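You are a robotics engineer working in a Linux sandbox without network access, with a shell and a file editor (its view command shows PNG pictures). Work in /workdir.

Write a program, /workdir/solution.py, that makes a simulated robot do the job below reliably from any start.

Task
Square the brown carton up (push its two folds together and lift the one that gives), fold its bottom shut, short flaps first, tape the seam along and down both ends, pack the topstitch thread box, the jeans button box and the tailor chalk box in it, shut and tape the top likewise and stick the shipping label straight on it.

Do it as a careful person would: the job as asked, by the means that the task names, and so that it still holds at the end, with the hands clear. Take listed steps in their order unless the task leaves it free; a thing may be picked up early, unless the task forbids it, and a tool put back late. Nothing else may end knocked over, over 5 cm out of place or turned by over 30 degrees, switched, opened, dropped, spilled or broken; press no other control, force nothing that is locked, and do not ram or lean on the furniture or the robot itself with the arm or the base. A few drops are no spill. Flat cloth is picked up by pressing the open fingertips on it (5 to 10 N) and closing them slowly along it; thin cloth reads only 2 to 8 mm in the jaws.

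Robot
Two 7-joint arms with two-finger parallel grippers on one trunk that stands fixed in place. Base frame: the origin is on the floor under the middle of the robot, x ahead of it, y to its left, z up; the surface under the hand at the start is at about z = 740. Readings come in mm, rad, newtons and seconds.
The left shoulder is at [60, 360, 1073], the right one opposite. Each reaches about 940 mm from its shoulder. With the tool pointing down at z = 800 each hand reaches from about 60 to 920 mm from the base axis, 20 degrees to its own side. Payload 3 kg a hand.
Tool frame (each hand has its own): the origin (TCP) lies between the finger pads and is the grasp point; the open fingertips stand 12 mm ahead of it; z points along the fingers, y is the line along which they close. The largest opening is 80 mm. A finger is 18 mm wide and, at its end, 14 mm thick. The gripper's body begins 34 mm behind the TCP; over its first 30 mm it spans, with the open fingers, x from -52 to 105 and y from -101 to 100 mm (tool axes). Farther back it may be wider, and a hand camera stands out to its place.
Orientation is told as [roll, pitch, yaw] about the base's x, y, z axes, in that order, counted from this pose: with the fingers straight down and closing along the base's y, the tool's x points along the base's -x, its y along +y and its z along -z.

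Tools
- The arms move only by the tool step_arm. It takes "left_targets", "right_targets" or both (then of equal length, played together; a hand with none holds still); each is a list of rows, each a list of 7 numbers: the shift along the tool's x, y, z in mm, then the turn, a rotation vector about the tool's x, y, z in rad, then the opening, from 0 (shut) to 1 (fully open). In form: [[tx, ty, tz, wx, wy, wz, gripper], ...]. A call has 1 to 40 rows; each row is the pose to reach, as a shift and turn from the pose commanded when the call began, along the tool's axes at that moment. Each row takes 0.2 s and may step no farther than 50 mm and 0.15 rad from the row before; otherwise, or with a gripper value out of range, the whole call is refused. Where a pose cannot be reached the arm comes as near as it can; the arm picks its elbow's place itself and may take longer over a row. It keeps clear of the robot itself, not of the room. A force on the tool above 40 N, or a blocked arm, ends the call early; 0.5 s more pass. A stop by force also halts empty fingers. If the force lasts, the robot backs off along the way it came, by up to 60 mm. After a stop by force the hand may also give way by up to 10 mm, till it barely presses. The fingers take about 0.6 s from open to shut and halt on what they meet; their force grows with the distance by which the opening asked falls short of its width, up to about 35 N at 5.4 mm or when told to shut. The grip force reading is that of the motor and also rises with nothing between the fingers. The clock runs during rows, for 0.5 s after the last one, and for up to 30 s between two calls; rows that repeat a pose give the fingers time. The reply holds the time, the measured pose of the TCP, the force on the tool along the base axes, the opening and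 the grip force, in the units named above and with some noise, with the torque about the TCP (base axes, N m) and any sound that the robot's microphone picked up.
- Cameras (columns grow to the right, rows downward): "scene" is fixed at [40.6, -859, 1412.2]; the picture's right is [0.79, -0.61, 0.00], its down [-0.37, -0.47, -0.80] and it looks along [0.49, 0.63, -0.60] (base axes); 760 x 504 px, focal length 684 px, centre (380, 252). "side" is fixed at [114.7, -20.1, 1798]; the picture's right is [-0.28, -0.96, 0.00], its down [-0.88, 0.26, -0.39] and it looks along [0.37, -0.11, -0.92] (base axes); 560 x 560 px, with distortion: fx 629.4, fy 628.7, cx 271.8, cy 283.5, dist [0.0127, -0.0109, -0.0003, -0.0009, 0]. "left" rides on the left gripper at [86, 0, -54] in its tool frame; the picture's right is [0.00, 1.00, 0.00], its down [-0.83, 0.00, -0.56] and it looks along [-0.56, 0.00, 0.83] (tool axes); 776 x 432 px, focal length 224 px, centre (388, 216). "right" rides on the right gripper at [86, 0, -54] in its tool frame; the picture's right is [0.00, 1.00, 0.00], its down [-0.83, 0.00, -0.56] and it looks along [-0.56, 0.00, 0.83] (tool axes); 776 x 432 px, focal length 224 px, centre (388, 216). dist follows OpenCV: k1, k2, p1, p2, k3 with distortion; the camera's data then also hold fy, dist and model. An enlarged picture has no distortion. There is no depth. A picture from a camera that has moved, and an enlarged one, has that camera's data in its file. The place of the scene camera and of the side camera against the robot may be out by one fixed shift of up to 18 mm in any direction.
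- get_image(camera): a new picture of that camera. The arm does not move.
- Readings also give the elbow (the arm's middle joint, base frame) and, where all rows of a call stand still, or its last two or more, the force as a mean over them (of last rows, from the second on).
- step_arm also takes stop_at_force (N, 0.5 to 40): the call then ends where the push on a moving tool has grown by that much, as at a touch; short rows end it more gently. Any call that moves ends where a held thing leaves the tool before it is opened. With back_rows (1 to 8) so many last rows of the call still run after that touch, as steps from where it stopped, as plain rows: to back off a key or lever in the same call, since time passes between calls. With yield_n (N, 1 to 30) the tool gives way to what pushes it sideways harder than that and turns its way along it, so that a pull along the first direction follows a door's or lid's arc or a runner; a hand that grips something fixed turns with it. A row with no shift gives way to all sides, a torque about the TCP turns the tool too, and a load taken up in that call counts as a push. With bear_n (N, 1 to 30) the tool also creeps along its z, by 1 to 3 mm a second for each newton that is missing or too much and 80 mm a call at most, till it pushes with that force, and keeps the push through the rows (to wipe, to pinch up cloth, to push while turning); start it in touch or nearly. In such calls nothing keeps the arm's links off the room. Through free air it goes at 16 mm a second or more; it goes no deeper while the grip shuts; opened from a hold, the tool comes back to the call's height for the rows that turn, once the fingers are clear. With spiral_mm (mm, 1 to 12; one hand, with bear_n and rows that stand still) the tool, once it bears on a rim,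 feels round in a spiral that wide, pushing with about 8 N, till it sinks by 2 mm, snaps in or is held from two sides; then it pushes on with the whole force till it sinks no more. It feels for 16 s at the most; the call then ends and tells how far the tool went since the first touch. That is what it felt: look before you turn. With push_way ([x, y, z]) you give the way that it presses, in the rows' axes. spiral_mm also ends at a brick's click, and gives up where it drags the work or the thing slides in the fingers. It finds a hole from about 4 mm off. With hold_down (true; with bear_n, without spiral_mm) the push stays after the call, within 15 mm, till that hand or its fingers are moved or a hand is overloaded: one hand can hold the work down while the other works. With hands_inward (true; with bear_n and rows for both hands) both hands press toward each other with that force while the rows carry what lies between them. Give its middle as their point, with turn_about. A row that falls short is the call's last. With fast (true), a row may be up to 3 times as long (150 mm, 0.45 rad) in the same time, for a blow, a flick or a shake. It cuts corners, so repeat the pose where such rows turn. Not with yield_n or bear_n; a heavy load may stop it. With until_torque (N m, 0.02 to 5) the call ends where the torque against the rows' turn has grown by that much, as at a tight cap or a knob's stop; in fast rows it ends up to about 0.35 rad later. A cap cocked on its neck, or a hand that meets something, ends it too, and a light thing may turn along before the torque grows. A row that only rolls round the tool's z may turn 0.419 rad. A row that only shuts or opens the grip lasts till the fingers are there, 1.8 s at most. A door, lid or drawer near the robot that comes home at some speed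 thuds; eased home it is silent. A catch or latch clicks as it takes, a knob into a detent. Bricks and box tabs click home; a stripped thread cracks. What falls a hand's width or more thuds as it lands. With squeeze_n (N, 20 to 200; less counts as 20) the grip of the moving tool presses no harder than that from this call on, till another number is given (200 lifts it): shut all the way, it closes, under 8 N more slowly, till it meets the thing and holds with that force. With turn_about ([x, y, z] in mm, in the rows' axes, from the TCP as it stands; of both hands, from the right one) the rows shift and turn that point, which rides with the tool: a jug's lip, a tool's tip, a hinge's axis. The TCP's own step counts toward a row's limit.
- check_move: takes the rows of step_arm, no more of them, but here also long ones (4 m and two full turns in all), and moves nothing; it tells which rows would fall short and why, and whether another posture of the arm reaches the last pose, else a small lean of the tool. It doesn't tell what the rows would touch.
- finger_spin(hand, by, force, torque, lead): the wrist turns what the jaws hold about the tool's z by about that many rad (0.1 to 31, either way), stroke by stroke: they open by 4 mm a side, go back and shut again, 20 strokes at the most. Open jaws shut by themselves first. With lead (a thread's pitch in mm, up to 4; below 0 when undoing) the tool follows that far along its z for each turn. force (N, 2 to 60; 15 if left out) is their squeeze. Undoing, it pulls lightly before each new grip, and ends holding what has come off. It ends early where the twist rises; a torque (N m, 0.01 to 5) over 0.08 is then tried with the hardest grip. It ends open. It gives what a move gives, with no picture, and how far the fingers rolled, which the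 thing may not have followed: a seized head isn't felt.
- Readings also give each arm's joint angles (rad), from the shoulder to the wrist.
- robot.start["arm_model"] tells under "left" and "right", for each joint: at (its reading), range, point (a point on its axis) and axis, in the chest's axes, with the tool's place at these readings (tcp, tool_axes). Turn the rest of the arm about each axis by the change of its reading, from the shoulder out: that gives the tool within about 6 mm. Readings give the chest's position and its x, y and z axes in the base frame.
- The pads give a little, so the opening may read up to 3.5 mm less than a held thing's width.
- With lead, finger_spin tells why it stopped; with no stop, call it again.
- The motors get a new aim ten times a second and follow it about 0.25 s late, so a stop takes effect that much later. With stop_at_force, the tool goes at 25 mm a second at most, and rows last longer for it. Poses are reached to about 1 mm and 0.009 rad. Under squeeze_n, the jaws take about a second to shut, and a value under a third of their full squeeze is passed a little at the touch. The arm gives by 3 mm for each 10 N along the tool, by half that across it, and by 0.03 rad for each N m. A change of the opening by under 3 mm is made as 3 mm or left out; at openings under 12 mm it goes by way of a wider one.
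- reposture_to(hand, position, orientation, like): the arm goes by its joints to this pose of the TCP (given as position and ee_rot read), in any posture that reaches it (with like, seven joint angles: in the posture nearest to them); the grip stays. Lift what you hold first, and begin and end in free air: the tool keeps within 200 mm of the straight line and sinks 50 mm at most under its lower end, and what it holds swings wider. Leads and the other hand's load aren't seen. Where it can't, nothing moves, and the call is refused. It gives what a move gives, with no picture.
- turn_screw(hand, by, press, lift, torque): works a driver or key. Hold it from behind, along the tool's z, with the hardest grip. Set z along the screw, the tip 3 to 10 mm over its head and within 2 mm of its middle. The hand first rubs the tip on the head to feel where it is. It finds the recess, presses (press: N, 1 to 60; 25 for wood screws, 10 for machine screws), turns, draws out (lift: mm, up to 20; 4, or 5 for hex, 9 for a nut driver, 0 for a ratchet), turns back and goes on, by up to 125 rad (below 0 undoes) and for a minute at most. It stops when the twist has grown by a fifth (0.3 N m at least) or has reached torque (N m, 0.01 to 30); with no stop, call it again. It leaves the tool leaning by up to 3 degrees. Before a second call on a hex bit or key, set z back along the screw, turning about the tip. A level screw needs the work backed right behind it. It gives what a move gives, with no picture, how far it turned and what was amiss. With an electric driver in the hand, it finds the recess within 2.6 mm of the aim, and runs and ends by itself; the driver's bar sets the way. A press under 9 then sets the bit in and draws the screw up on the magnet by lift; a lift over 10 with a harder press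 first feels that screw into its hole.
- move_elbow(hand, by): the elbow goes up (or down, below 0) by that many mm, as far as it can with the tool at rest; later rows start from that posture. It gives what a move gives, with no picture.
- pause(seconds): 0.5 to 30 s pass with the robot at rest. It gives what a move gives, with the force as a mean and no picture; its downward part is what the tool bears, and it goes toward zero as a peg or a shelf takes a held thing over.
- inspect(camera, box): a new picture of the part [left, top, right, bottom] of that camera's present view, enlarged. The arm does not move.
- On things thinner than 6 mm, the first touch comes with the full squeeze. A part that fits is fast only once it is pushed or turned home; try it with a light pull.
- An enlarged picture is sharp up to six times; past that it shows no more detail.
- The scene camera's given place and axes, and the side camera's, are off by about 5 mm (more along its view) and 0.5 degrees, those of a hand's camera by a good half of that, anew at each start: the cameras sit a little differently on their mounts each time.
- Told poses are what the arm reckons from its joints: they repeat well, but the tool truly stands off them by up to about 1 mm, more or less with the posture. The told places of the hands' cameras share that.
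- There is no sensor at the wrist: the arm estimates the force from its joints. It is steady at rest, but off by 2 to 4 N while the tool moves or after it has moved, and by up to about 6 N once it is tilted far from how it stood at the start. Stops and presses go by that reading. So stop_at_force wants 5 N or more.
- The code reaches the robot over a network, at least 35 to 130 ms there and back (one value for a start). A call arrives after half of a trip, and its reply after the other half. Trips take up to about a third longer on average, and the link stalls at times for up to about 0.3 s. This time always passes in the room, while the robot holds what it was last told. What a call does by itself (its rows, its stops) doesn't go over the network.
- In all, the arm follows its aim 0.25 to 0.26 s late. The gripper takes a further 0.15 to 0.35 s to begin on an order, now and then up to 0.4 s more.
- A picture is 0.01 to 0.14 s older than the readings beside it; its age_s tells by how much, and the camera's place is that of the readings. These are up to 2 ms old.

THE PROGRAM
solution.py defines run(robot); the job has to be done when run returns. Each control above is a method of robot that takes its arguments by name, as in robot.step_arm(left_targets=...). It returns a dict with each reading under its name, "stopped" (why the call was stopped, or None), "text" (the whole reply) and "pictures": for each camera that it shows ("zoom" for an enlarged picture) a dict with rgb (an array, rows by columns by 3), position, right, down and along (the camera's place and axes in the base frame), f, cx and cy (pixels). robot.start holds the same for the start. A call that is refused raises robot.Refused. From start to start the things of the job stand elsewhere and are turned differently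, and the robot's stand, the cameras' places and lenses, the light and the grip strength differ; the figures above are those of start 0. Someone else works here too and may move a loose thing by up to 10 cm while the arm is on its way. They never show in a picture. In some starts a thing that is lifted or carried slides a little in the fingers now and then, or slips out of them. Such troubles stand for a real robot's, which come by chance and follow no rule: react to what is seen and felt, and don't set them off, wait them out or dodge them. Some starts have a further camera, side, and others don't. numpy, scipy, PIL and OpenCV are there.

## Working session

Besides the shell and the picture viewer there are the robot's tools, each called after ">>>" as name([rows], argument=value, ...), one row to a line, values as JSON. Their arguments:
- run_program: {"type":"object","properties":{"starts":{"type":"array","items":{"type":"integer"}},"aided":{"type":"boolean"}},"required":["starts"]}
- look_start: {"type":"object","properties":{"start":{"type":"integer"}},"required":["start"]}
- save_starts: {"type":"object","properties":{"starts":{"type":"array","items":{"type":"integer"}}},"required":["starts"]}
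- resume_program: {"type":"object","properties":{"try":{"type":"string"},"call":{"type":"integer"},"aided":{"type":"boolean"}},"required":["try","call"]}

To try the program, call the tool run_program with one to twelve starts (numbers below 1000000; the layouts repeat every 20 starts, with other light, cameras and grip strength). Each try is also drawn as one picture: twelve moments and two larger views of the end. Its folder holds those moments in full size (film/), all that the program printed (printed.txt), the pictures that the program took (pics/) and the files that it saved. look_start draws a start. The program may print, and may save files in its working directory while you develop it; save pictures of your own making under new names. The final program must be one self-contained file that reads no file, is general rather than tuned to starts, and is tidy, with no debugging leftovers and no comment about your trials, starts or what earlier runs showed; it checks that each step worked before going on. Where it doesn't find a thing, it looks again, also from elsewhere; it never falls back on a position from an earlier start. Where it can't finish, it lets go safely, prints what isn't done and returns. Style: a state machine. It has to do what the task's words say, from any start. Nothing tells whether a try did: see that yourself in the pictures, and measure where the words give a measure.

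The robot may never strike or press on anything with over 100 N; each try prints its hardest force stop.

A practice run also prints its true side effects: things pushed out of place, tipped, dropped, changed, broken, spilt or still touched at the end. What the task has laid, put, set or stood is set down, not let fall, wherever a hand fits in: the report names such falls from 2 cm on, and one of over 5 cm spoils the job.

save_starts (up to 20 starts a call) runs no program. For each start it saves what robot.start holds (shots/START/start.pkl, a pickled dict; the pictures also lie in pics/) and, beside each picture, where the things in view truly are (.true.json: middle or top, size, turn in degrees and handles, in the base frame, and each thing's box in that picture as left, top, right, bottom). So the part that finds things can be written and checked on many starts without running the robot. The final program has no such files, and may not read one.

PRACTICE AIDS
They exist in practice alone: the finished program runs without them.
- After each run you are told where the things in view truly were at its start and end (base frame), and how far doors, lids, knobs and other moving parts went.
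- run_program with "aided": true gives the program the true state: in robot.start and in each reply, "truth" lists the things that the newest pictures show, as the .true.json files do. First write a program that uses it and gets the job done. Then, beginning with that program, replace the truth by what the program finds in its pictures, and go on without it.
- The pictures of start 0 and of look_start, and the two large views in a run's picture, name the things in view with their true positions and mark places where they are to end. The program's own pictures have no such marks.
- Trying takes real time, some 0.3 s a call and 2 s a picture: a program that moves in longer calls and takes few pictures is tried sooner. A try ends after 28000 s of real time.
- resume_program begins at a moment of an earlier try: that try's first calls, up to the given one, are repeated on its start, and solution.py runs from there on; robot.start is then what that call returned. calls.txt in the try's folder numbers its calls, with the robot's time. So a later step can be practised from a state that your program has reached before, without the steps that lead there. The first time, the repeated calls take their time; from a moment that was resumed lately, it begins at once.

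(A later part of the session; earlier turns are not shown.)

>>> run_program(starts=[78,79,80,81,82,83,84,85,86,87], aided=true)

```text
start 78: the program ran to its end; ended at 498 s after 133 calls; force stops 0; side effects: none; picture: runs/091_start78/film.png
truly, at the start (base frame, mm): brown carton middle [346.0, -50.0, 742.0], turned -87.0 degrees; topstitch thread box middle [487.0, 326.0, 757.0], turned 90.0 degrees; brown carton inside top [301.0, -53.0, 818.0], turned -87.0 degrees; jeans button box middle [377.0, 271.0, 755.0], turned -122.0 degrees; tailor chalk box middle [394.0, 134.0, 752.0], turned 82.0 degrees; shipping label middle [596.0, 195.0, 815.0], turned -79.0 degrees; carton leaflet middle [733.0, -147.0, 873.0], turned -94.0 degrees; brown carton back top flap middle [442.0, -196.0, 751.0], turned to 0.0 degrees (shut 90.0, open 0.0); brown carton front top flap middle [435.0, -46.0, 742.0], turned to 0.0 degrees (shut 90.0, open 0.0); brown carton left top flap middle [429.0, -11.0, 748.0], turned to 0.0 degrees (shut 90.0, open 0.0); brown carton right top flap middle [440.0, -231.0, 744.0], turned to -0.0 degrees (shut 90.0, open 0.0); label feeder middle [621.0, 200.0, 777.0], turned -79.0 degrees; brown carton back wall middle [353.0, -200.0, 751.0], turned to 178.0 degrees (shut 90.0, open 0.0); brown carton left wall middle [344.0, -15.0, 748.0], turned to 2.0 degrees (shut 90.0, open 0.0); brown carton right wall middle [355.0, -235.0, 744.0], turned to 2.0 degrees (shut 90.0, open 0.0); brown carton back bottom flap middle [265.0, -205.0, 751.0], turned to 0.0 degrees (shut 90.0, open 0.0)
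truly, at the end (base frame, mm): brown carton middle [346.0, -50.0, 742.0], turned -87.0 degrees; topstitch thread box middle [487.0, 326.0, 757.0], turned 90.0 degrees; brown carton inside top [301.0, -53.0, 818.0], turned -87.0 degrees; jeans button box middle [377.0, 271.0, 755.0], turned -122.0 degrees; tailor chalk box middle [394.0, 134.0, 752.0], turned 82.0 degrees; shipping label middle [596.0, 195.0, 815.0], turned -79.0 degrees; red tape gun middle [514.0, -475.0, 769.0], turned 2.0 degrees; brown carton right top flap middle [440.0, -231.0, 744.0], turned to -0.0 degrees (shut 90.0, open 0.0); carton leaflet middle [733.0, -147.0, 873.0], turned -94.0 degrees; brown carton back top flap middle [442.0, -196.0, 751.0], turned to 0.0 degrees (shut 90.0, open 0.0); label feeder middle [621.0, 200.0, 777.0], turned -79.0 degrees; brown carton right wall middle [355.0, -235.0, 744.0], turned to 2.0 degrees (shut 90.0, open 0.0); brown carton back wall middle [353.0, -200.0, 751.0], turned to 178.0 degrees (shut 90.0, open 0.0)
truly, parts that move: brown carton back top flap turns from 90 (shut) to 0 (open) degrees: 0 at the start, 0 to 0 on the way, 0 at the end; brown carton front top flap turns from 90 (shut) to 0 (open) degrees: 0 at the start, 0 to 0 on the way, 0 at the end; brown carton left top flap turns from 90 (shut) to 0 (open) degrees: 0 at the start, 0 to 0 on the way, 0 at the end; brown carton right top flap turns from 90 (shut) to 0 (open) degrees: -0 at the start, -0 to -0 on the way, -0 at the end; brown carton back wall turns from 90 (shut) to 0 (open) degrees: 178 at the start, 178 to 178 on the way, 178 at the end; brown carton left wall turns from 90 (shut) to 0 (open) degrees: 2 at the start, 2 to 2 on the way, 2 at the end; brown carton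 right wall turns from 90 (shut) to 0 (open) degrees: 2 at the start, 2 to 2 on the way, 2 at the end; brown carton back bottom flap turns from 90 (shut) to 0 (open) degrees: 0 at the start, 0 to 0 on the way, 0 at the end
[0] surveysurvey: not found: topstitch thread box
[26]survey: not found: topstitch thread box
[44]survey: not found: topstitch thread box
[62]survey: not found: topstitch thread box
[80]survey: not found: topstitch thread box
[98]survey: not found: topstitch thread box
[116]Traceback (most recent call last):
  File "solution.py", line 2270, in f
    try: nxt = getattr(Job, name)(self)
               ~~~~~~~~~~~~~~~~~~^^^^^^
  File "solution.py", line 1495, in survey
    raise Setback(f"not found: {', '.join(missing)}")
<run_path>.Setback: not found: topstitch thread box
stopped
END t=489 calls=133 fails=['survey', 'survey', 'survey', 'survey', 'survey', 'survey', 'survey']

start 79: the program ran to its end; ended at 1041 s after 455 calls; force stops 0; side effects: none; picture: runs/091_start79/film.png
truly, at the start (base frame, mm): brown carton middle [434.0, -261.0, 742.0], turned -71.0 degrees; topstitch thread box middle [506.0, 96.0, 757.0], turned 133.0 degrees; brown carton inside top [392.0, -276.0, 818.0], turned -71.0 degrees; jeans button box middle [509.0, -17.0, 755.0], turned 13.0 degrees; tailor chalk box middle [380.0, 49.0, 752.0], turned 167.0 degrees; shipping label middle [620.0, 108.0, 815.0], turned -94.0 degrees; label feeder middle [646.0, 107.0, 777.0], turned -94.0 degrees; brown carton back wall middle [484.0, -403.0, 751.0], turned to 178.0 degrees (shut 90.0, open 0.0); brown carton back top flap middle [567.0, -373.0, 751.0], turned to 0.0 degrees (shut 90.0, open 0.0); brown carton front top flap middle [518.0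, -232.0, 742.0], turned to 0.0 degrees (shut 90.0, open 0.0); brown carton left wall middle [422.0, -228.0, 748.0], turned to 2.0 degrees (shut 90.0, open 0.0); brown carton left top flap middle [502.0, -200.0, 748.0], turned to 0.0 degrees (shut 90.0, open 0.0); brown carton back bottom flap middle [400.0, -432.0, 751.0], turned to 0.0 degrees (shut 90.0, open 0.0); brown carton front bottom flap middle [350.0, -291.0, 742.0], turned to 0.0 degrees (shut 90.0, open 0.0); brown carton left bottom flap middle [342.0, -257.0, 748.0], turned to 0.0 degrees (shut 90.0, open 0.0); carton leaflet middle [813.0, -199.0, 873.0], turned -79.0 degrees
truly, at the end (base frame, mm): brown carton middle [502.0, -364.0, 792.0], turned -160.0 degrees; topstitch thread box middle [470.0, -290.0, 760.0], turned -71.0 degrees; brown carton inside top [476.0, -292.0, 748.0], turned -160.0 degrees; jeans button box middle [470.0, -292.0, 816.0], turned -70.0 degrees; tailor chalk box middle [470.0, -293.0, 789.0], turned 110.0 degrees; shipping label middle [492.0, -247.0, 845.0], turned -72.0 degrees; red tape gun middle [543.0, -649.0, 769.0], turned 26.0 degrees; brown carton front top flap middle [489.0, -328.0, 843.0], turned to 90.3 degrees (shut 90.0, open 0.0); brown carton right top flap middle [403.0, -317.0, 835.0], turned to 96.4 degrees (shut 90.0, open 0.0)
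truly, parts that move: brown carton back wall turns from 90 (shut) to 0 (open) degrees: 178 at the start, 45 to 178 on the way, 92.5 at the end; brown carton back top flap turns from 90 (shut) to 0 (open) degrees: 0 at the start, -74.1 to 90.5 on the way, 90.4 at the end; brown carton front top flap turns from 90 (shut) to 0 (open) degrees: 0 at the start, -73.8 to 90.4 on the way, 90.3 at the end; brown carton left wall turns from 90 (shut) to 0 (open) degrees: 2 at the start, 2 to 135 on the way, 87.5 at the end; brown carton left top flap turns from 90 (shut) to 0 (open) degrees: 0 at the start, 0 to 159.5 on the way, 93.5 at the end; brown carton back bottom flap turns from 90 (shut) to 0 (open) degrees: 0 at the start, -2 to 90.5 on the way, 90 at the end; brown carton front bottom flap turns from 90 (shut) to 0 (open) degrees: 0 at the start, 0 to 90.4 on the way, 90 at the end; brown carton left bottom flap turns from 90 (shut) to 0 (open) degrees: 0 at the start, 0 to 160.3 on the way, 90.5 at the end
[0] survey   table [297.0, -883.0, 0.0] leaflet [721.0, -217.0, 10.0]
   err [0.8 2.1 0.4]
[15] park_gun grip 32.8 [28] place_flat lying [434, -262, -71, 2]    drag to [420.0, -280.0, -90.0]
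[37] lying [425, -280, -88, 2] [45] square_up[58] lying [426, -285, -88, 90] [66] stand_up   work place [500.0, -280.0, 18.0]
[75] short_flaps[85][91] long_flaps[103][113][119] tape <r> <rr> <r> <rrrrrrr> <r> <r> <rr> <s>[158]   tape 100 [100,100]
[170] turn_over   work place [500.0, -280.0, 18.0]
[185] flare[196][202] pack[213]   slide topstitch thread box [506,94,133] [486,114,133] 16 [0,0,46]
   [228] MOVED topstitch thread box [506.0, 95.0, 757.0] [488.0, 115.0, 757.0] 133.0 0
[229][251][272][293][293] short_flaps[302][308] long_flaps[319][329][335] tape <r> <rr> <r> <rrrrrrr> <r> <r> <rsr> <s>[372]   tape 100 [100,100]
[385] label   label None
[410]   label (array([34., 37.,  0.]), np.float64(-2.0), 1.0)
[416] press_label   label (array([33., 37.,  0.]), np.float64(-2.1), 1.0)
[433] return_gun[447]END t=1041 calls=455 fails=[]

start 80: the program ran to its end; ended at 1031 s after 461 calls; force stops 0; side effects: none; picture: runs/091_start80/film.png
truly, at the start (base frame, mm): brown carton middle [402.0, -168.0, 742.0], turned -87.0 degrees; topstitch thread box middle [355.0, 170.0, 757.0], turned 100.0 degrees; brown carton inside top [358.0, -170.0, 818.0], turned -87.0 degrees; jeans button box middle [499.0, 114.0, 755.0], turned -80.0 degrees; tailor chalk box middle [446.0, 3.0, 752.0], turned 171.0 degrees; shipping label middle [582.0, -14.0, 815.0], turned -92.0 degrees; label feeder middle [608.0, -15.0, 777.0], turned -92.0 degrees; brown carton back top flap middle [498.0, -313.0, 751.0], turned to 0.0 degrees (shut 90.0, open 0.0); brown carton back wall middle [409.0, -318.0, 751.0], turned to 178.0 degrees (shut 90.0, open 0.0); brown carton front top flap middle [491.0, -164.0, 742.0], turned to 0.0 degrees (shut 90.0, open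 0.0); brown carton back bottom flap middle [321.0, -322.0, 751.0], turned to 0.0 degrees (shut 90.0, open 0.0); brown carton left top flap middle [485.0, -129.0, 748.0], turned to 0.0 degrees (shut 90.0, open 0.0); brown carton left wall middle [401.0, -133.0, 748.0], turned to 2.0 degrees (shut 90.0, open 0.0); brown carton front bottom flap middle [313.0, -172.0, 742.0], turned to 0.0 degrees (shut 90.0, open 0.0); brown carton left bottom flap middle [316.0, -137.0, 748.0], turned to 0.0 degrees (shut 90.0, open 0.0); red tape gun middle [522.0, -564.0, 769.0], turned 0.0 degrees
truly, at the end (base frame, mm): brown carton middle [508.0, -364.0, 792.0], turned -160.0 degrees; topstitch thread box middle [478.0, -294.0, 760.0], turned -69.0 degrees; brown carton inside top [481.0, -293.0, 748.0], turned -160.0 degrees; jeans button box middle [480.0, -290.0, 816.0], turned 110.0 degrees; tailor chalk box middle [480.0, -293.0, 789.0], turned 111.0 degrees; shipping label middle [501.0, -246.0, 845.0], turned -69.0 degrees; red tape gun middle [522.0, -562.0, 769.0], turned 0.0 degrees; brown carton front top flap middle [494.0, -329.0, 843.0], turned to 90.4 degrees (shut 90.0, open 0.0); brown carton right top flap middle [408.0, -318.0, 834.0], turned to 97.1 degrees (shut 90.0, open 0.0); brown carton right wall middle [373.0, -333.0, 792.0], turned to 87.5 degrees (shut 90.0, open 0.0); brown carton back top flap middle [461.0, -259.0, 843.0], turned to 90.5 degrees (shut 90.0, open 0.0); brown carton left top flap middle [548.0, -269.0, 835.0], turned to 96.0 degrees (shut 90.0, open 0.0); brown carton front bottom flap middle [494.0, -329.0, 742.0], turned to 90.0 degrees (shut 90.0, open 0.0); brown carton left wall middle [583.0, -254.0, 792.0], turned to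 87.5 degrees (shut 90.0, open 0.0); brown carton back wall middle [448.0, -223.0, 792.0], turned to 92.5 degrees (shut 90.0, open 0.0)
truly, parts that move: brown carton back top flap turns from 90 (shut) to 0 (open) degrees: 0 at the start, -74.5 to 90.5 on the way, 90.5 at the end; brown carton back wall turns from 90 (shut) to 0 (open) degrees: 178 at the start, 45 to 178 on the way, 92.5 at the end; brown carton front top flap turns from 90 (shut) to 0 (open) degrees: 0 at the start, -73.8 to 90.5 on the way, 90.4 at the end; brown carton back bottom flap turns from 90 (shut) to 0 (open) degrees: 0 at the start, -2 to 90.5 on the way, 90 at the end; brown carton left top flap turns from 90 (shut) to 0 (open) degrees: 0 at the start, 0 to 163.2 on the way, 96 at the end; brown carton left wall turns from 90 (shut) to 0 (open) degrees: 2 at the start, 2 to 135 on the way, 87.5 at the end; brown carton front bottom flap turns from 90 (shut) to 0 (open) degrees: 0 at the start, 0 to 90.5 on the way, 90 at the end; brown carton left bottom flap turns from 90 (shut) to 0 (open) degrees: 0 at the start, 0 to 161.4 on the way, 91.5 at the end
[0] survey   table [285.0, -877.0, 0.0] leaflet [757.0, -379.0, 4.0]
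   err [1.3 0.7 0.3]
[18] park_gun grip 31.0 [31] place_flat lying [401, -169, -87, 2]    slide tailor chalk box [445,3,171] [445,23,171] 25 [0,0,36]
   [45] MOVED tailor chalk box [446.0, 3.0, 752.0] [447.0, 22.0, 752.0] 171.0 0
[50] lying [401, -169, -87, 2]    drag to [450.0, -300.0, -95.0]
[59] lying [449, -300, -95, 2] [67] square_up[80] lying [450, -303, -95, 90] [88] stand_up   work place [480.0, -290.0, 18.0]
[97] short_flaps[107][113] long_flaps[125][135][141] tape <r> <rr> <r> <rrrrrrr> <r> <r> <rr> <s>[180]   tape 100 [100,100]
[192] turn_over   work place [500.0, -280.0, 18.0]
[207] flare[218][224] pack[235][257][278][299][299] short_flaps[308][314] long_flaps[325][335][341] tape <r> <r> <r> <rrrrrrr> <r> <r> <rsr> <s>[378]   tape 100 [100,100]
[391] label   label None
[416]   label (array([38., 36.,  0.]), np.float64(0.3), 1.0)
[422] press_label   label (array([38., 36.,  0.]), np.float64(0.3), 1.0)
[439] return_gun[453]END t=1031 calls=461 fails=[]

start 81: the program ran to its end; ended at 1003 s after 453 calls; force stops 0; side effects: none; picture: runs/091_start81/film.png
truly, at the start (base frame, mm): brown carton middle [440.0, -229.0, 742.0], turned -103.0 degrees; topstitch thread box middle [494.0, 25.0, 757.0], turned -117.0 degrees; brown carton inside top [396.0, -220.0, 818.0], turned -103.0 degrees; jeans button box middle [375.0, -14.0, 755.0], turned -141.0 degrees; tailor chalk box middle [469.0, 181.0, 752.0], turned -109.0 degrees; shipping label middle [612.0, 140.0, 815.0], turned -117.0 degrees; label feeder middle [635.0, 128.0, 777.0], turned -117.0 degrees; brown carton back top flap middle [494.0, -395.0, 751.0], turned to 0.0 degrees (shut 90.0, open 0.0); brown carton right top flap middle [482.0, -428.0, 744.0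], turned to -0.0 degrees (shut 90.0, open 0.0); carton leaflet middle [797.0, -229.0, 873.0], turned -89.0 degrees; brown carton front top flap middle [526.0, -249.0, 742.0], turned to 0.0 degrees (shut 90.0, open 0.0); brown carton back wall middle [407.0, -376.0, 751.0], turned to 178.0 degrees (shut 90.0, open 0.0); brown carton left top flap middle [530.0, -214.0, 748.0], turned to 0.0 degrees (shut 90.0, open 0.0); red tape gun middle [545.0, -615.0, 769.0], turned 30.0 degrees; brown carton right wall middle [399.0, -410.0, 744.0], turned to 2.0 degrees (shut 90.0, open 0.0); brown carton left wall middle [447.0, -195.0, 748.0], turned to 2.0 degrees (shut 90.0, open 0.0)
truly, at the end (base frame, mm): brown carton middle [507.0, -358.0, 792.0], turned -158.0 degrees; topstitch thread box middle [477.0, -288.0, 761.0], turned 112.0 degrees; brown carton inside top [478.0, -287.0, 748.0], turned -158.0 degrees; jeans button box middle [477.0, -288.0, 817.0], turned 112.0 degrees; tailor chalk box middle [477.0, -289.0, 790.0], turned 112.0 degrees; shipping label middle [496.0, -241.0, 845.0], turned -69.0 degrees; red tape gun middle [545.0, -614.0, 769.0], turned 30.0 degrees; brown carton front top flap middle [492.0, -323.0, 843.0], turned to 90.4 degrees (shut 90.0, open 0.0); brown carton right top flap middle [406.0, -314.0, 834.0], turned to 97.8 degrees (shut 90.0, open 0.0); label feeder middle [635.0, 128.0, 777.0], turned -117.0 degrees; brown carton right wall middle [372.0, -330.0, 792.0], turned to 87.7 degrees (shut 90.0, open 0.0)
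truly, parts that move: brown carton back top flap turns from 90 (shut) to 0 (open) degrees: 0 at the start, -75 to 90.6 on the way, 90.5 at the end; brown carton right top flap turns from 90 (shut) to 0 (open) degrees: -0 at the start, -0.3 to 166 on the way, 97.8 at the end; brown carton front top flap turns from 90 (shut) to 0 (open) degrees: 0 at the start, -73.8 to 90.5 on the way, 90.4 at the end; brown carton back wall turns from 90 (shut) to 0 (open) degrees: 178 at the start, 45.1 to 178 on the way, 92.3 at the end; brown carton left top flap turns from 90 (shut) to 0 (open) degrees: 0 at the start, 0 to 163.8 on the way, 96.1 at the end; brown carton right wall turns from 90 (shut) to 0 (open) degrees: 2 at the start, 2 to 134.9 on the way, 87.7 at the end; brown carton left wall turns from 90 (shut) to 0 (open) degrees: 2 at the start, 2 to 134.9 on the way, 87.7 at the end; brown carton back bottom flap turns from 90 (shut) to 0 (open) degrees: 0 at the start, -2.1 to 90.5 on the way, 90 at the end
[0] survey   table [312.0, -838.0, 0.0] leaflet [708.0, -212.0, 0.0]
   err [2.6 0.5 0.6]
[15] park_gun grip 30.5 [28] place_flat lying [440, -229, -102, 2]    drag to [500.0, -230.0, -105.0]
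[37] lying [495, -233, -107, 2] [45] square_up[58] lying [498, -233, -106, 90] [66] stand_up   work place [500.0, -280.0, 18.0]
[75] short_flaps[85][91] long_flaps[103][113][119] tape <r> <rr> <r> <rrrrrrr> <r> <r> <rr> <s>[156]   tape 100 [100,100]
[168] turn_over   work place [500.0, -280.0, 18.0]
[183] flare[194][200] pack[211][233]   slide tailor chalk box [468,181,71] [448,201,71] 34 [0,0,36]
   [247] MOVED tailor chalk box [469.0, 181.0, 752.0] [450.0, 201.0, 752.0] -109.0 0
[248][270][291][291] short_flaps[300][306] long_flaps[317][327][333] tape <r> <rr> <r> <rrrrrrr> <r> <r> <rsr> <s>[370]   tape 100 [100,100]
[383] label   label None
[408]   label (array([34., 36.,  0.]), np.float64(-1.2), 1.0)
[414] press_label   label (array([34., 36.,  0.]), np.float64(-1.2), 1.0)
[431] return_gun[445]END t=1003 calls=453 fails=[]

start 82: the program ran to its end; ended at 1330 s after 587 calls; force stops 0; side effects: none; picture: runs/091_start82/film.png
truly, at the start (base frame, mm): brown carton middle [460.0, -181.0, 742.0], turned -90.0 degrees; topstitch thread box middle [519.0, -17.0, 757.0], turned 168.0 degrees; brown carton inside top [416.0, -181.0, 818.0], turned -90.0 degrees; jeans button box middle [390.0, -15.0, 755.0], turned -4.0 degrees; tailor chalk box middle [554.0, 108.0, 752.0], turned -10.0 degrees; shipping label middle [645.0, 30.0, 815.0], turned -90.0 degrees; brown carton back wall middle [459.0, -331.0, 751.0], turned to 178.0 degrees (shut 90.0, open 0.0); brown carton back bottom flap middle [370.0, -330.0, 751.0], turned to 0.0 degrees (shut 90.0, open 0.0); brown carton right wall middle [459.0, -366.0, 744.0], turned to 2.0 degrees (shut 90.0, open 0.0); brown carton right bottom flap middle [374.0, -366.0, 744.0], turned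 to -0.0 degrees (shut 90.0, open 0.0); brown carton back top flap middle [548.0, -332.0, 751.0], turned to 0.0 degrees (shut 90.0, open 0.0); brown carton right top flap middle [543.0, -367.0, 744.0], turned to -0.0 degrees (shut 90.0, open 0.0); brown carton front bottom flap middle [371.0, -180.0, 742.0], turned to 0.0 degrees (shut 90.0, open 0.0); brown carton left wall middle [460.0, -146.0, 748.0], turned to 2.0 degrees (shut 90.0, open 0.0); brown carton left bottom flap middle [375.0, -145.0, 748.0], turned to 0.0 degrees (shut 90.0, open 0.0); brown carton front top flap middle [549.0, -182.0, 742.0], turned to 0.0 degrees (shut 90.0, open 0.0)
truly, at the end (base frame, mm): brown carton middle [496.0, -364.0, 792.0], turned -164.0 degrees; topstitch thread box middle [477.0, -295.0, 760.0], turned 107.0 degrees; jeans button box middle [476.0, -299.0, 816.0], turned -72.0 degrees; shipping label middle [498.0, -247.0, 845.0], turned -75.0 degrees; red tape gun middle [519.0, -620.0, 769.0], turned 10.0 degrees; brown carton front top flap middle [486.0, -327.0, 843.0], turned to 90.4 degrees (shut 90.0, open 0.0); brown carton right top flap middle [401.0, -309.0, 834.0], turned to 97.1 degrees (shut 90.0, open 0.0); brown carton right wall middle [365.0, -320.0, 792.0], turned to 87.8 degrees (shut 90.0, open 0.0); brown carton left top flap middle [545.0, -272.0, 835.0], turned to 96.6 degrees (shut 90.0, open 0.0); brown carton back top flap middle [460.0, -254.0, 843.0], turned to 90.5 degrees (shut 90.0, open 0.0)
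truly, parts that move: brown carton back wall turns from 90 (shut) to 0 (open) degrees: 178 at the start, 45.1 to 178 on the way, 92.2 at the end; brown carton back bottom flap turns from 90 (shut) to 0 (open) degrees: 0 at the start, -2 to 90.5 on the way, 90 at the end; brown carton right wall turns from 90 (shut) to 0 (open) degrees: 2 at the start, 2 to 134.9 on the way, 87.8 at the end; brown carton right bottom flap turns from 90 (shut) to 0 (open) degrees: -0 at the start, -0 to 162.3 on the way, 92.5 at the end; brown carton back top flap turns from 90 (shut) to 0 (open) degrees: 0 at the start, -74.2 to 90.6 on the way, 90.5 at the end; brown carton right top flap turns from 90 (shut) to 0 (open) degrees: -0 at the start, -0.3 to 164.5 on the way, 97.1 at the end; brown carton front bottom flap turns from 90 (shut) to 0 (open) degrees: 0 at the start, 0 to 90.5 on the way, 90 at the end; brown carton left wall turns from 90 (shut) to 0 (open) degrees: 2 at the start, 2 to 134.9 on the way, 87.8 at the end
[0] survey   table [285.0, -874.0, 0.0] leaflet [769.0, -284.0, -2.0]
   err [1.5 0.9 0.4]
[18] park_gun grip 34.4 [31] place_flat lying [460, -182, -90, 2]    slide topstitch thread box [518,-17,168] [358,163,168] 16 [0,0,46]
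   [45] MOVED topstitch thread box [519.0, -17.0, 757.0] [363.0, 158.0, 757.0] 169.0 0
[50] lying [460, -182, -90, 2]    drag to [480.0, -240.0, -90.0]
[59] lying [481, -239, -91, 2] [67] square_up[80] lying [482, -242, -90, 90] [88] stand_up   work place [500.0, -280.0, 18.0]
[97] short_flaps[107][113] long_flaps[125][135][141] tape <r> <rr> <r> <rrrrrrr> <r> <r> <r> <s>[180]   tape 100 [100,100]
[192] turn_over   work place [500.0, -280.0, 18.0]
[207] flare[218][224] pack[235][257][278][299][299] short_flaps[308][314] long_flaps[325][335][341] tape   [352] ['stopped in row 18 (right hand): the held thing left the tool']
       [434, -303, 868, -2, 0, 5] [528, -575, 978, 0, 1, 1]
tape: what the hand held slipped out
[361]   gun [643,-367,48] raising 1 -5
   slide gun [643,-367,48] [608,-472,48] 17 [38,-7,67]
   gun [605,-471,49] raising 1 24
   gun [483,-629,-35] taking -1 44
   [414] ['stopped in row 9 (right hand): the held thing left the tool']
       [422, 289, 1121, 0, 0, 2] [449, -702, 813, 1, 1, -1]
tape: what the hand held slipped out
[420]   gun [483,-679,-18] taking -1 97
[447][459] <r> <rr> <r> <r> <rrrrrr> <r> <r> <rsr> <s>[504]   tape 100 [100,100]
[517] label   label None
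[542]   label (array([35., 35.,  0.]), np.float64(-0.5), 0.99)
[548] press_label   label (array([35., 36.,  0.]), np.float64(-0.5), 0.99)
[565] return_gun[579]END t=1330 calls=587 fails=['tape', 'tape']

start 83: the program ran to its end; ended at 997 s after 444 calls; force stops 0; side effects: none; picture: runs/091_start83/film.png
truly, at the start (base frame, mm): brown carton middle [480.0, -55.0, 742.0], turned -90.0 degrees; topstitch thread box middle [483.0, 117.0, 757.0], turned -94.0 degrees; brown carton inside top [435.0, -55.0, 818.0], turned -90.0 degrees; jeans button box middle [332.0, 104.0, 755.0], turned -104.0 degrees; tailor chalk box middle [342.0, 305.0, 752.0], turned -58.0 degrees; shipping label middle [645.0, 180.0, 815.0], turned -90.0 degrees; brown carton back top flap middle [569.0, -205.0, 751.0], turned to 0.0 degrees (shut 90.0, open 0.0); brown carton back wall middle [480.0, -205.0, 751.0], turned to 178.0 degrees (shut 90.0, open 0.0); brown carton back bottom flap middle [391.0, -205.0, 751.0], turned to 0.0 degrees (shut 90.0, open 0.0); label feeder middle [671.0, 180.0, 777.0], turned -90.0 degrees; brown carton front top flap middle [569.0, -55.0, 742.0], turned to 0.0 degrees (shut 90.0, open 0.0); brown carton left top flap middle [565.0, -20.0, 748.0], turned to 0.0 degrees (shut 90.0, open 0.0); brown carton left wall middle [480.0, -20.0, 748.0], turned to 2.0 degrees (shut 90.0, open 0.0); brown carton front bottom flap middle [391.0, -55.0, 742.0], turned to 0.0 degrees (shut 90.0, open 0.0); brown carton left bottom flap middle [395.0, -20.0, 748.0], turned to 0.0 degrees (shut 90.0, open 0.0); red tape gun middle [519.0, -471.0, 769.0], turned 10.0 degrees
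truly, at the end (base frame, mm): brown carton middle [511.0, -350.0, 792.0], turned -159.0 degrees; topstitch thread box middle [481.0, -279.0, 760.0], turned 111.0 degrees; jeans button box middle [481.0, -280.0, 816.0], turned 111.0 degrees; tailor chalk box middle [483.0, -277.0, 789.0], turned 111.0 degrees; shipping label middle [503.0, -231.0, 845.0], turned -69.0 degrees; brown carton front top flap middle [497.0, -314.0, 843.0], turned to 90.4 degrees (shut 90.0, open 0.0); brown carton right top flap middle [411.0, -304.0, 835.0], turned to 96.9 degrees (shut 90.0, open 0.0); red tape gun middle [521.0, -471.0, 769.0], turned 10.0 degrees; brown carton back top flap middle [464.0, -244.0, 843.0], turned to 90.4 degrees (shut 90.0, open 0.0); brown carton left top flap middle [550.0, -254.0, 835.0], turned to 96.8 degrees (shut 90.0, open 0.0); brown carton right wall middle [376.0, -318.0, 792.0], turned to 87.5 degrees (shut 90.0, open 0.0); brown carton front bottom flap middle [497.0, -314.0, 742.0], turned to 90.0 degrees (shut 90.0, open 0.0); brown carton left wall middle [585.0, -239.0, 792.0], turned to 87.5 degrees (shut 90.0, open 0.0); brown carton back wall middle [450.0, -208.0, 792.0], turned to 92.5 degrees (shut 90.0, open 0.0); brown carton left bottom flap middle [550.0, -254.0, 746.0], turned to 90.9 degrees (shut 90.0, open 0.0); brown carton back bottom flap middle [464.0, -244.0, 742.0], turned to 90.0 degrees (shut 90.0, open 0.0)
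truly, parts that move: brown carton back top flap turns from 90 (shut) to 0 (open) degrees: 0 at the start, -74.2 to 90.5 on the way, 90.4 at the end; brown carton back wall turns from 90 (shut) to 0 (open) degrees: 178 at the start, 45.1 to 178 on the way, 92.5 at the end; brown carton back bottom flap turns from 90 (shut) to 0 (open) degrees: 0 at the start, -2 to 90.5 on the way, 90 at the end; brown carton front top flap turns from 90 (shut) to 0 (open) degrees: 0 at the start, -74.5 to 90.5 on the way, 90.4 at the end; brown carton left top flap turns from 90 (shut) to 0 (open) degrees: 0 at the start, 0 to 164.5 on the way, 96.8 at the end; brown carton left wall turns from 90 (shut) to 0 (open) degrees: 2 at the start, 2 to 134.9 on the way, 87.5 at the end; brown carton front bottom flap turns from 90 (shut) to 0 (open) degrees: 0 at the start, 0 to 90.4 on the way, 90 at the end; brown carton left bottom flap turns from 90 (shut) to 0 (open) degrees: 0 at the start, 0 to 161.2 on the way, 90.9 at the end
[0] survey   table [300.0, -727.0, 0.0] leaflet [776.0, -133.0, -2.0]
   err [1.4 1.2 0.5]
[18] park_gun grip 20.9 [31] place_flat lying [480, -55, -90, 2]    drag to [490.0, -190.0, -105.0]
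[40] lying [491, -186, -105, 2] [48] square_up[61] lying [491, -187, -105, 90] [69] stand_up   work place [510.0, -240.0, 18.0]
[78] short_flaps[88][94] long_flaps[106][116][122] tape <r> <r> <r> <rrrrr> <r> <r>   [153] SLID gun [[-3, -2, -1], [0, 5, 3]] w 22.9
 <rr> <s>   [156] SLID gun [[-1, 0, 1], [-2, 0, 1]] w 21.8
[161]   tape 100 [100,100]
[173] turn_over   work place [500.0, -270.0, 18.0]
[188] flare[199][205] pack[216][238][259]   [274] SLID jeans button box [[-2, 0, 10]] w 46.6
[280][280] short_flaps[289][295] long_flaps[306][316][322] tape <r> <r> <r> <rrrrrr> <r> <r> <rsr> <s>[361]   tape 100 [100,100]
[374] label   label None
[399]   label (array([38., 37.,  0.]), np.float64(0.4), 1.0)
[405] press_label   label (array([39., 37.,  0.]), np.float64(0.5), 1.0)
[422] return_gun[436]END t=997 calls=444 fails=[]

start 84: the program ran to its end; ended at 1027 s after 462 calls; force stops 0; side effects: none; picture: runs/091_start84/film.png
truly, at the start (base frame, mm): brown carton middle [579.0, -286.0, 742.0], turned -61.0 degrees; topstitch thread box middle [588.0, 53.0, 757.0], turned 92.0 degrees; brown carton inside top [540.0, -308.0, 818.0], turned -61.0 degrees; jeans button box middle [459.0, -42.0, 755.0], turned 141.0 degrees; tailor chalk box middle [472.0, 129.0, 752.0], turned -99.0 degrees; shipping label middle [722.0, -48.0, 815.0], turned -63.0 degrees; brown carton back bottom flap middle [574.0, -461.0, 751.0], turned to 0.0 degrees (shut 90.0, open 0.0); brown carton back wall middle [652.0, -418.0, 751.0], turned to 178.0 degrees (shut 90.0, open 0.0); brown carton right bottom flap middle [595.0, -489.0, 744.0], turned to 0.0 degrees (shut 90.0, open 0.0); brown carton front bottom flap middle [502.0, -329.0, 742.0], turned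 to 0.1 degrees (shut 90.0, open 0.0); brown carton left bottom flap middle [488.0, -297.0, 748.0], turned to 0.0 degrees (shut 90.0, open 0.0); brown carton left wall middle [562.0, -256.0, 748.0], turned to 2.0 degrees (shut 90.0, open 0.0); label feeder middle [745.0, -36.0, 777.0], turned -63.0 degrees; brown carton back top flap middle [730.0, -374.0, 751.0], turned to -0.1 degrees (shut 90.0, open 0.0); red tape gun middle [625.0, -628.0, 769.0], turned 22.0 degrees; brown carton front top flap middle [657.0, -243.0, 742.0], turned to 0.0 degrees (shut 90.0, open 0.0)
truly, at the end (base frame, mm): brown carton middle [512.0, -365.0, 792.0], turned -158.0 degrees; topstitch thread box middle [485.0, -309.0, 760.0], turned -69.0 degrees; brown carton inside top [483.0, -293.0, 748.0], turned -158.0 degrees; jeans button box middle [490.0, -313.0, 816.0], turned 109.0 degrees; tailor chalk box middle [489.0, -310.0, 789.0], turned 110.0 degrees; shipping label middle [496.0, -251.0, 845.0], turned -69.0 degrees; red tape gun middle [623.0, -627.0, 769.0], turned 22.0 degrees; brown carton front top flap middle [497.0, -329.0, 843.0], turned to 90.4 degrees (shut 90.0, open 0.0); brown carton right top flap middle [411.0, -321.0, 834.0], turned to 97.0 degrees (shut 90.0, open 0.0)
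truly, parts that move: brown carton back bottom flap turns from 90 (shut) to 0 (open) degrees: 0 at the start, -2.1 to 90.5 on the way, 90 at the end; brown carton back wall turns from 90 (shut) to 0 (open) degrees: 178 at the start, 45 to 178 on the way, 92.5 at the end; brown carton right bottom flap turns from 90 (shut) to 0 (open) degrees: 0 at the start, 0 to 163.3 on the way, 92.8 at the end; brown carton front bottom flap turns from 90 (shut) to 0 (open) degrees: 0.1 at the start, 0.1 to 90.4 on the way, 90 at the end; brown carton left bottom flap turns from 90 (shut) to 0 (open) degrees: 0 at the start, 0 to 160.9 on the way, 90.6 at the end; brown carton left wall turns from 90 (shut) to 0 (open) degrees: 2 at the start, 2 to 135 on the way, 87.5 at the end; brown carton back top flap turns from 90 (shut) to 0 (open) degrees: -0.1 at the start, -73 to 90.5 on the way, 90.5 at the end; brown carton front top flap turns from 90 (shut) to 0 (open) degrees: 0 at the start, -73.7 to 90.5 on the way, 90.4 at the end
[0] survey   table [348.0, -931.0, 0.0] leaflet [820.0, -365.0, -4.0]
   err [2.  2.2 0.3]
[17] park_gun grip 44.5 [30] place_flat lying [580, -288, -61, 2]    drag to [530.0, -300.0, -95.0]
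[39] lying [534, -303, -94, 2] [47] square_up[60] lying [534, -305, -94, 90] [68] stand_up   work place [500.0, -280.0, 18.0]
[77] short_flaps[87][93] long_flaps[105][115][121] tape <r> <rr> <r> <rrrrrrr> <r> <r> <rr> <s>[158]   tape 100 [100,100]
[170] turn_over   work place [500.0, -280.0, 18.0]
[185] flare[196][202] pack[213][235][256]   [265] MOVED jeans button box [459.0, -42.0, 755.0] [512.0, -64.0, 755.0] 140.0 0
   [266] MOVED jeans button box [512.0, -64.0, 755.0] [549.0, -79.0, 755.0] 143.0 0
pack: the fingers missed the jeans button box
[274][298][298] short_flaps[307][313] long_flaps[324][334][340] tape <r> <rr> <r> <rrrrrr> <r> <r> <rsr> <s>[379]   tape 100 [100,100]
[392] label   label None
[417]   label (array([30., 33.,  0.]), np.float64(-0.7), 1.0)
[423] press_label   label (array([31., 33.,  0.]), np.float64(-0.5), 1.0)
[440] return_gun[454]END t=1027 calls=462 fails=['pack']

start 85: the program ran to its end; ended at 1058 s after 459 calls; force stops 0; side effects: none; picture: runs/091_start85/film.png
truly, at the start (base frame, mm): brown carton middle [434.0, -121.0, 742.0], turned -110.0 degrees; topstitch thread box middle [316.0, 88.0, 757.0], turned 5.0 degrees; brown carton inside top [392.0, -106.0, 818.0], turned -110.0 degrees; jeans button box middle [504.0, 209.0, 755.0], turned -3.0 degrees; tailor chalk box middle [340.0, 180.0, 752.0], turned -8.0 degrees; shipping label middle [512.0, 93.0, 815.0], turned -80.0 degrees; label feeder middle [537.0, 98.0, 777.0], turned -80.0 degrees; brown carton front top flap middle [518.0, -152.0, 742.0], turned to 0.0 degrees (shut 90.0, open 0.0); brown carton left top flap middle [526.0, -118.0, 748.0], turned to 0.0 degrees (shut 90.0, open 0.0); brown carton back top flap middle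 [466.0, -293.0, 751.0], turned to 0.0 degrees (shut 90.0, open 0.0); carton leaflet middle [798.0, -293.0, 873.0], turned -96.0 degrees; brown carton right top flap middle [450.0, -324.0, 744.0], turned to -0.0 degrees (shut 90.0, open 0.0); brown carton left wall middle [446.0, -89.0, 748.0], turned to 2.0 degrees (shut 90.0, open 0.0); brown carton back wall middle [382.0, -262.0, 751.0], turned to 178.0 degrees (shut 90.0, open 0.0); brown carton right wall middle [370.0, -295.0, 744.0], turned to 2.0 degrees (shut 90.0, open 0.0); brown carton left bottom flap middle [367.0, -59.0, 748.0], turned to 0.0 degrees (shut 90.0, open 0.0)
truly, at the end (base frame, mm): brown carton middle [508.0, -364.0, 792.0], turned -160.0 degrees; topstitch thread box middle [482.0, -297.0, 761.0], turned -70.0 degrees; brown carton inside top [482.0, -292.0, 748.0], turned -160.0 degrees; jeans button box middle [482.0, -298.0, 817.0], turned -69.0 degrees; tailor chalk box middle [482.0, -294.0, 790.0], turned -69.0 degrees; shipping label middle [501.0, -243.0, 845.0], turned -70.0 degrees; red tape gun middle [524.0, -596.0, 769.0], turned 4.0 degrees; brown carton front top flap middle [495.0, -328.0, 843.0], turned to 90.4 degrees (shut 90.0, open 0.0); brown carton right top flap middle [409.0, -316.0, 836.0], turned to 95.3 degrees (shut 90.0, open 0.0); brown carton right wall middle [373.0, -331.0, 792.0], turned to 87.5 degrees (shut 90.0, open 0.0); label feeder middle [538.0, 98.0, 777.0], turned -79.0 degrees; brown carton back top flap middle [462.0, -257.0, 843.0], turned to 90.4 degrees (shut 90.0, open 0.0); brown carton left top flap middle [548.0, -269.0, 835.0], turned to 95.6 degrees (shut 90.0, open 0.0); brown carton front bottom flap middle [495.0, -328.0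, 742.0], turned to 90.1 degrees (shut 90.0, open 0.0)
truly, parts that move: brown carton front top flap turns from 90 (shut) to 0 (open) degrees: 0 at the start, -72.4 to 90.5 on the way, 90.4 at the end; brown carton left top flap turns from 90 (shut) to 0 (open) degrees: 0 at the start, 0 to 162.8 on the way, 95.6 at the end; brown carton back top flap turns from 90 (shut) to 0 (open) degrees: 0 at the start, -74.1 to 90.5 on the way, 90.4 at the end; brown carton right top flap turns from 90 (shut) to 0 (open) degrees: -0 at the start, -0.1 to 161.8 on the way, 95.3 at the end; brown carton left wall turns from 90 (shut) to 0 (open) degrees: 2 at the start, 2 to 135 on the way, 87.5 at the end; brown carton back wall turns from 90 (shut) to 0 (open) degrees: 178 at the start, 45 to 178 on the way, 92.5 at the end; brown carton right wall turns from 90 (shut) to 0 (open) degrees: 2 at the start, 2 to 135 on the way, 87.5 at the end; brown carton left bottom flap turns from 90 (shut) to 0 (open) degrees: 0 at the start, 0 to 163.5 on the way, 92.5 at the end
[0] survey   table [228.0, -826.0, 0.0] leaflet [696.0, -284.0, -8.0]
   err [2.5 2.1 0.8]
[17] park_gun grip 33.0 [30] place_flat lying [434, -120, -110, 2]    drag to [460.0, -190.0, -80.0]
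[39] lying [454, -190, -81, 2] [47] square_up[60] lying [454, -190, -81, 90] [68] stand_up   work place [500.0, -280.0, 18.0]
[77] short_flaps[87][93] long_flaps[105][115][121] tape <r> <rr> <r> <rrrrrrr> <r> <r> <rr> <s>[160]   tape 100 [100,100]
[172] turn_over   work place [500.0, -280.0, 18.0]
[187] flare[198][204] pack[215][237][258]   slide jeans button box [503,209,178] [503,269,178] 23 [0,-3,42]
   [272] MOVED jeans button box [504.0, 209.0, 755.0] [504.0, 265.0, 755.0] -3.0 0
[273][295][295] short_flaps[304][310] long_flaps[321][331][337] tape <r> <rr> <r> <rrrrrrr> <r> <r> <rsr> <s>[376]   tape 100 [100,100]
[389] label   label None
[414]   label (array([36., 38.,  0.]), np.float64(0.2), 0.99)
[420] press_label   label (array([36., 38.,  0.]), np.float64(0.1), 0.99)
[437] return_gun[451]END t=1058 calls=459 fails=[]

start 86: the program ran to its end; ended at 1047 s after 477 calls; force stops 0; side effects: none; picture: runs/091_start86/film.png
truly, at the start (base frame, mm): brown carton middle [429.0, -121.0, 742.0], turned -84.0 degrees; topstitch thread box middle [499.0, 204.0, 757.0], turned 114.0 degrees; brown carton inside top [384.0, -126.0, 818.0], turned -84.0 degrees; jeans button box middle [325.0, 55.0, 755.0], turned -26.0 degrees; tailor chalk box middle [364.0, 217.0, 752.0], turned 80.0 degrees; shipping label middle [650.0, 109.0, 815.0], turned -86.0 degrees; brown carton back wall middle [445.0, -270.0, 751.0], turned to 178.0 degrees (shut 90.0, open 0.0); brown carton back top flap middle [533.0, -260.0, 751.0], turned to 0.0 degrees (shut 90.0, open 0.0); brown carton right wall middle [449.0, -305.0, 744.0], turned to 2.0 degrees (shut 90.0, open 0.0); brown carton right top flap middle [533.0, -296.0, 744.0], turned to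 -0.0 degrees (shut 90.0, open 0.0); brown carton back bottom flap middle [357.0, -279.0, 751.0], turned to 0.0 degrees (shut 90.0, open 0.0); brown carton right bottom flap middle [364.0, -314.0, 744.0], turned to -0.0 degrees (shut 90.0, open 0.0); brown carton front top flap middle [517.0, -111.0, 742.0], turned to 0.0 degrees (shut 90.0, open 0.0); brown carton left wall middle [425.0, -86.0, 748.0], turned to 2.0 degrees (shut 90.0, open 0.0); brown carton left top flap middle [509.0, -77.0, 748.0], turned to 0.0 degrees (shut 90.0, open 0.0); brown carton front bottom flap middle [340.0, -130.0, 742.0], turned to 0.0 degrees (shut 90.0, open 0.0)
truly, at the end (base frame, mm): brown carton middle [514.0, -370.0, 792.0], turned -158.0 degrees; topstitch thread box middle [488.0, -311.0, 761.0], turned -67.0 degrees; jeans button box middle [492.0, -329.0, 816.0], turned 113.0 degrees; tailor chalk box middle [493.0, -326.0, 789.0], turned -67.0 degrees; shipping label middle [498.0, -256.0, 845.0], turned -68.0 degrees; brown carton front top flap middle [500.0, -334.0, 843.0], turned to 90.4 degrees (shut 90.0, open 0.0); brown carton right top flap middle [413.0, -327.0, 835.0], turned to 96.2 degrees (shut 90.0, open 0.0); red tape gun middle [484.0, -514.0, 769.0], turned -11.0 degrees; brown carton right wall middle [379.0, -343.0, 792.0], turned to 87.6 degrees (shut 90.0, open 0.0); brown carton back top flap middle [465.0, -265.0, 843.0], turned to 90.5 degrees (shut 90.0, open 0.0); brown carton left top flap middle [551.0, -273.0, 834.0], turned to 97.5 degrees (shut 90.0, open 0.0); brown carton front bottom flap middle [500.0, -334.0, 742.0], turned to 90.0 degrees (shut 90.0, open 0.0); brown carton back wall middle [450.0, -230.0, 792.0], turned to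 92.4 degrees (shut 90.0, open 0.0); brown carton left wall middle [585.0, -257.0, 792.0], turned to 87.6 degrees (shut 90.0, open 0.0); brown carton back bottom flap middle [465.0, -265.0, 742.0], turned to 90.0 degrees (shut 90.0, open 0.0); brown carton left bottom flap middle [551.0, -273.0, 748.0], turned to 93.0 degrees (shut 90.0, open 0.0)
truly, parts that move: brown carton back wall turns from 90 (shut) to 0 (open) degrees: 178 at the start, 45.1 to 178 on the way, 92.4 at the end; brown carton back top flap turns from 90 (shut) to 0 (open) degrees: 0 at the start, -73.8 to 90.5 on the way, 90.5 at the end; brown carton right wall turns from 90 (shut) to 0 (open) degrees: 2 at the start, 2 to 134.9 on the way, 87.6 at the end; brown carton right top flap turns from 90 (shut) to 0 (open) degrees: -0 at the start, -0 to 163.5 on the way, 96.2 at the end; brown carton back bottom flap turns from 90 (shut) to 0 (open) degrees: 0 at the start, -2.1 to 90.5 on the way, 90 at the end; brown carton right bottom flap turns from 90 (shut) to 0 (open) degrees: -0 at the start, -0 to 162.2 on the way, 92.3 at the end; brown carton front top flap turns from 90 (shut) to 0 (open) degrees: 0 at the start, -74.5 to 90.5 on the way, 90.4 at the end; brown carton left wall turns from 90 (shut) to 0 (open) degrees: 2 at the start, 2 to 134.9 on the way, 87.6 at the end
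[0] survey   table [246.0, -778.0, 0.0] leaflet [730.0, -244.0, -4.0]
   err [1.1 0.5 0.6]
[18] park_gun grip 43.7 [31] place_flat lying [429, -122, -84, 2]    drag to [480.0, -190.0, -90.0]
[40] lying [479, -191, -91, 2] [48] square_up[61] lying [480, -192, -91, 90] [69] stand_up   work place [500.0, -280.0, 18.0]
[78] short_flaps[88][94] long_flaps[106][116][122] tape <r> <rr> <r> <rrrrrrr> <r> <r> <rr> <s>[159]   tape 100 [100,100]
[171] turn_over   work place [500.0, -280.0, 18.0]
[186] flare[197][203] pack[214]   [242] ['stopped in row 5 (left hand): the held thing left the tool']
       [499, 204, 877, 2, 0, 0] [422, -550, 1120, 1, 0, 2]
pack: what the hand held slipped out
[248][272][293][315][315] short_flaps[324][330] long_flaps[341][351][357] tape <r> <rr> <r> <rrrrrrr> <r> <r> <rr> <srsrs>[394]   tape 100 [100,100]
[407] label   label None
[432]   label (array([32., 34.,  0.]), np.float64(-0.7), 1.0)
[438] press_label   label (array([33., 34.,  0.]), np.float64(-0.6), 1.0)
[455] return_gun[469]END t=1047 calls=477 fails=['pack']

start 87: the program ran to its end; ended at 996 s after 444 calls; force stops 0; side effects: none; picture: runs/091_start87/film.png
truly, at the start (base frame, mm): brown carton middle [485.0, -200.0, 742.0], turned -90.0 degrees; topstitch thread box middle [515.0, 164.0, 757.0], turned 78.0 degrees; brown carton inside top [440.0, -200.0, 818.0], turned -90.0 degrees; jeans button box middle [348.0, -5.0, 755.0], turned -48.0 degrees; tailor chalk box middle [327.0, 236.0, 752.0], turned 91.0 degrees; shipping label middle [595.0, 80.0, 815.0], turned -90.0 degrees; label feeder middle [621.0, 80.0, 777.0], turned -90.0 degrees; brown carton back wall middle [485.0, -350.0, 751.0], turned to 178.0 degrees (shut 90.0, open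 0.0); brown carton back top flap middle [573.0, -350.0, 751.0], turned to 0.0 degrees (shut 90.0, open 0.0); brown carton right wall middle [484.0, -385.0, 744.0], turned to 2.0 degrees (shut 90.0, open 0.0); brown carton right top flap middle [569.0, -385.0, 744.0], turned to -0.0 degrees (shut 90.0, open 0.0); brown carton back bottom flap middle [396.0, -350.0, 751.0], turned to 0.0 degrees (shut 90.0, open 0.0); brown carton right bottom flap middle [400.0, -385.0, 744.0], turned to -0.0 degrees (shut 90.0, open 0.0); red tape gun middle [469.0, -571.0, 769.0], turned 10.0 degrees; brown carton front top flap middle [574.0, -200.0, 742.0], turned to 0.0 degrees (shut 90.0, open 0.0); brown carton left wall middle [485.0, -165.0, 748.0], turned to 2.0 degrees (shut 90.0, open 0.0)
truly, at the end (base frame, mm): brown carton middle [504.0, -361.0, 792.0], turned -160.0 degrees; topstitch thread box middle [480.0, -303.0, 760.0], turned 110.0 degrees; brown carton inside top [478.0, -288.0, 748.0], turned -160.0 degrees; jeans button box middle [475.0, -292.0, 816.0], turned 110.0 degrees; tailor chalk box middle [479.0, -292.0, 789.0], turned -70.0 degrees; shipping label middle [507.0, -237.0, 845.0], turned -69.0 degrees; red tape gun middle [470.0, -570.0, 769.0], turned 10.0 degrees; brown carton front top flap middle [491.0, -325.0, 843.0], turned to 90.4 degrees (shut 90.0, open 0.0); brown carton right top flap middle [405.0, -313.0, 834.0], turned to 98.0 degrees (shut 90.0, open 0.0); brown carton right wall middle [370.0, -327.0, 792.0], turned to 87.5 degrees (shut 90.0, open 0.0); brown carton back top flap middle [459.0, -254.0, 843.0], turned to 90.5 degrees (shut 90.0, open 0.0); brown carton left top flap middle [546.0, -266.0, 836.0], turned to 95.4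 degrees (shut 90.0, open 0.0); brown carton front bottom flap middle [491.0, -325.0, 742.0], turned to 90.0 degrees (shut 90.0, open 0.0)
truly, parts that move: brown carton back wall turns from 90 (shut) to 0 (open) degrees: 178 at the start, 45 to 178 on the way, 92.5 at the end; brown carton back top flap turns from 90 (shut) to 0 (open) degrees: 0 at the start, -75.2 to 90.5 on the way, 90.5 at the end; brown carton right wall turns from 90 (shut) to 0 (open) degrees: 2 at the start, 2 to 135 on the way, 87.5 at the end; brown carton right top flap turns from 90 (shut) to 0 (open) degrees: -0 at the start, -0.2 to 166.3 on the way, 98 at the end; brown carton back bottom flap turns from 90 (shut) to 0 (open) degrees: 0 at the start, -2 to 90.5 on the way, 90 at the end; brown carton right bottom flap turns from 90 (shut) to 0 (open) degrees: -0 at the start, -0 to 163.1 on the way, 92.7 at the end; brown carton front top flap turns from 90 (shut) to 0 (open) degrees: 0 at the start, -73.5 to 90.5 on the way, 90.4 at the end; brown carton left wall turns from 90 (shut) to 0 (open) degrees: 2 at the start, 2 to 135 on the way, 87.5 at the end
[0] survey   table [237.0, -832.0, 0.0] leaflet [713.0, -254.0, 0.0]
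   err [1.5 0.6 0.3]
[15] park_gun grip 31.8 [28] place_flat lying [485, -201, -90, 2]    drag to [490.0, -220.0, -90.0]
[37] lying [491, -219, -90, 2] [45] square_up[58] lying [493, -221, -90, 90] [66] stand_up   work place [500.0, -280.0, 18.0]
[75] short_flaps[85][91] long_flaps[103][113][119] tape <r> <rr> <r> <rrrrrrr> <r> <r> <r> <s>[158]   tape 100 [100,100]
[170] turn_over   work place [500.0, -280.0, 18.0]
[185] flare[196][202] pack[213][236][257][278][278] short_flaps[287][293] long_flaps[304][314][320] tape <r> <rr> <r> <rrrrrrr> <r> <r> <rsr> <s>[361]   tape 100 [100,100]
[374] label   label None
[399]   label (array([46., 38.,  0.]), np.float64(0.7), 1.0)
[405] press_label   label (array([47., 39.,  0.]), np.float64(0.7), 1.0)
[422] return_gun[436]END t=996 calls=444 fails=[]
```

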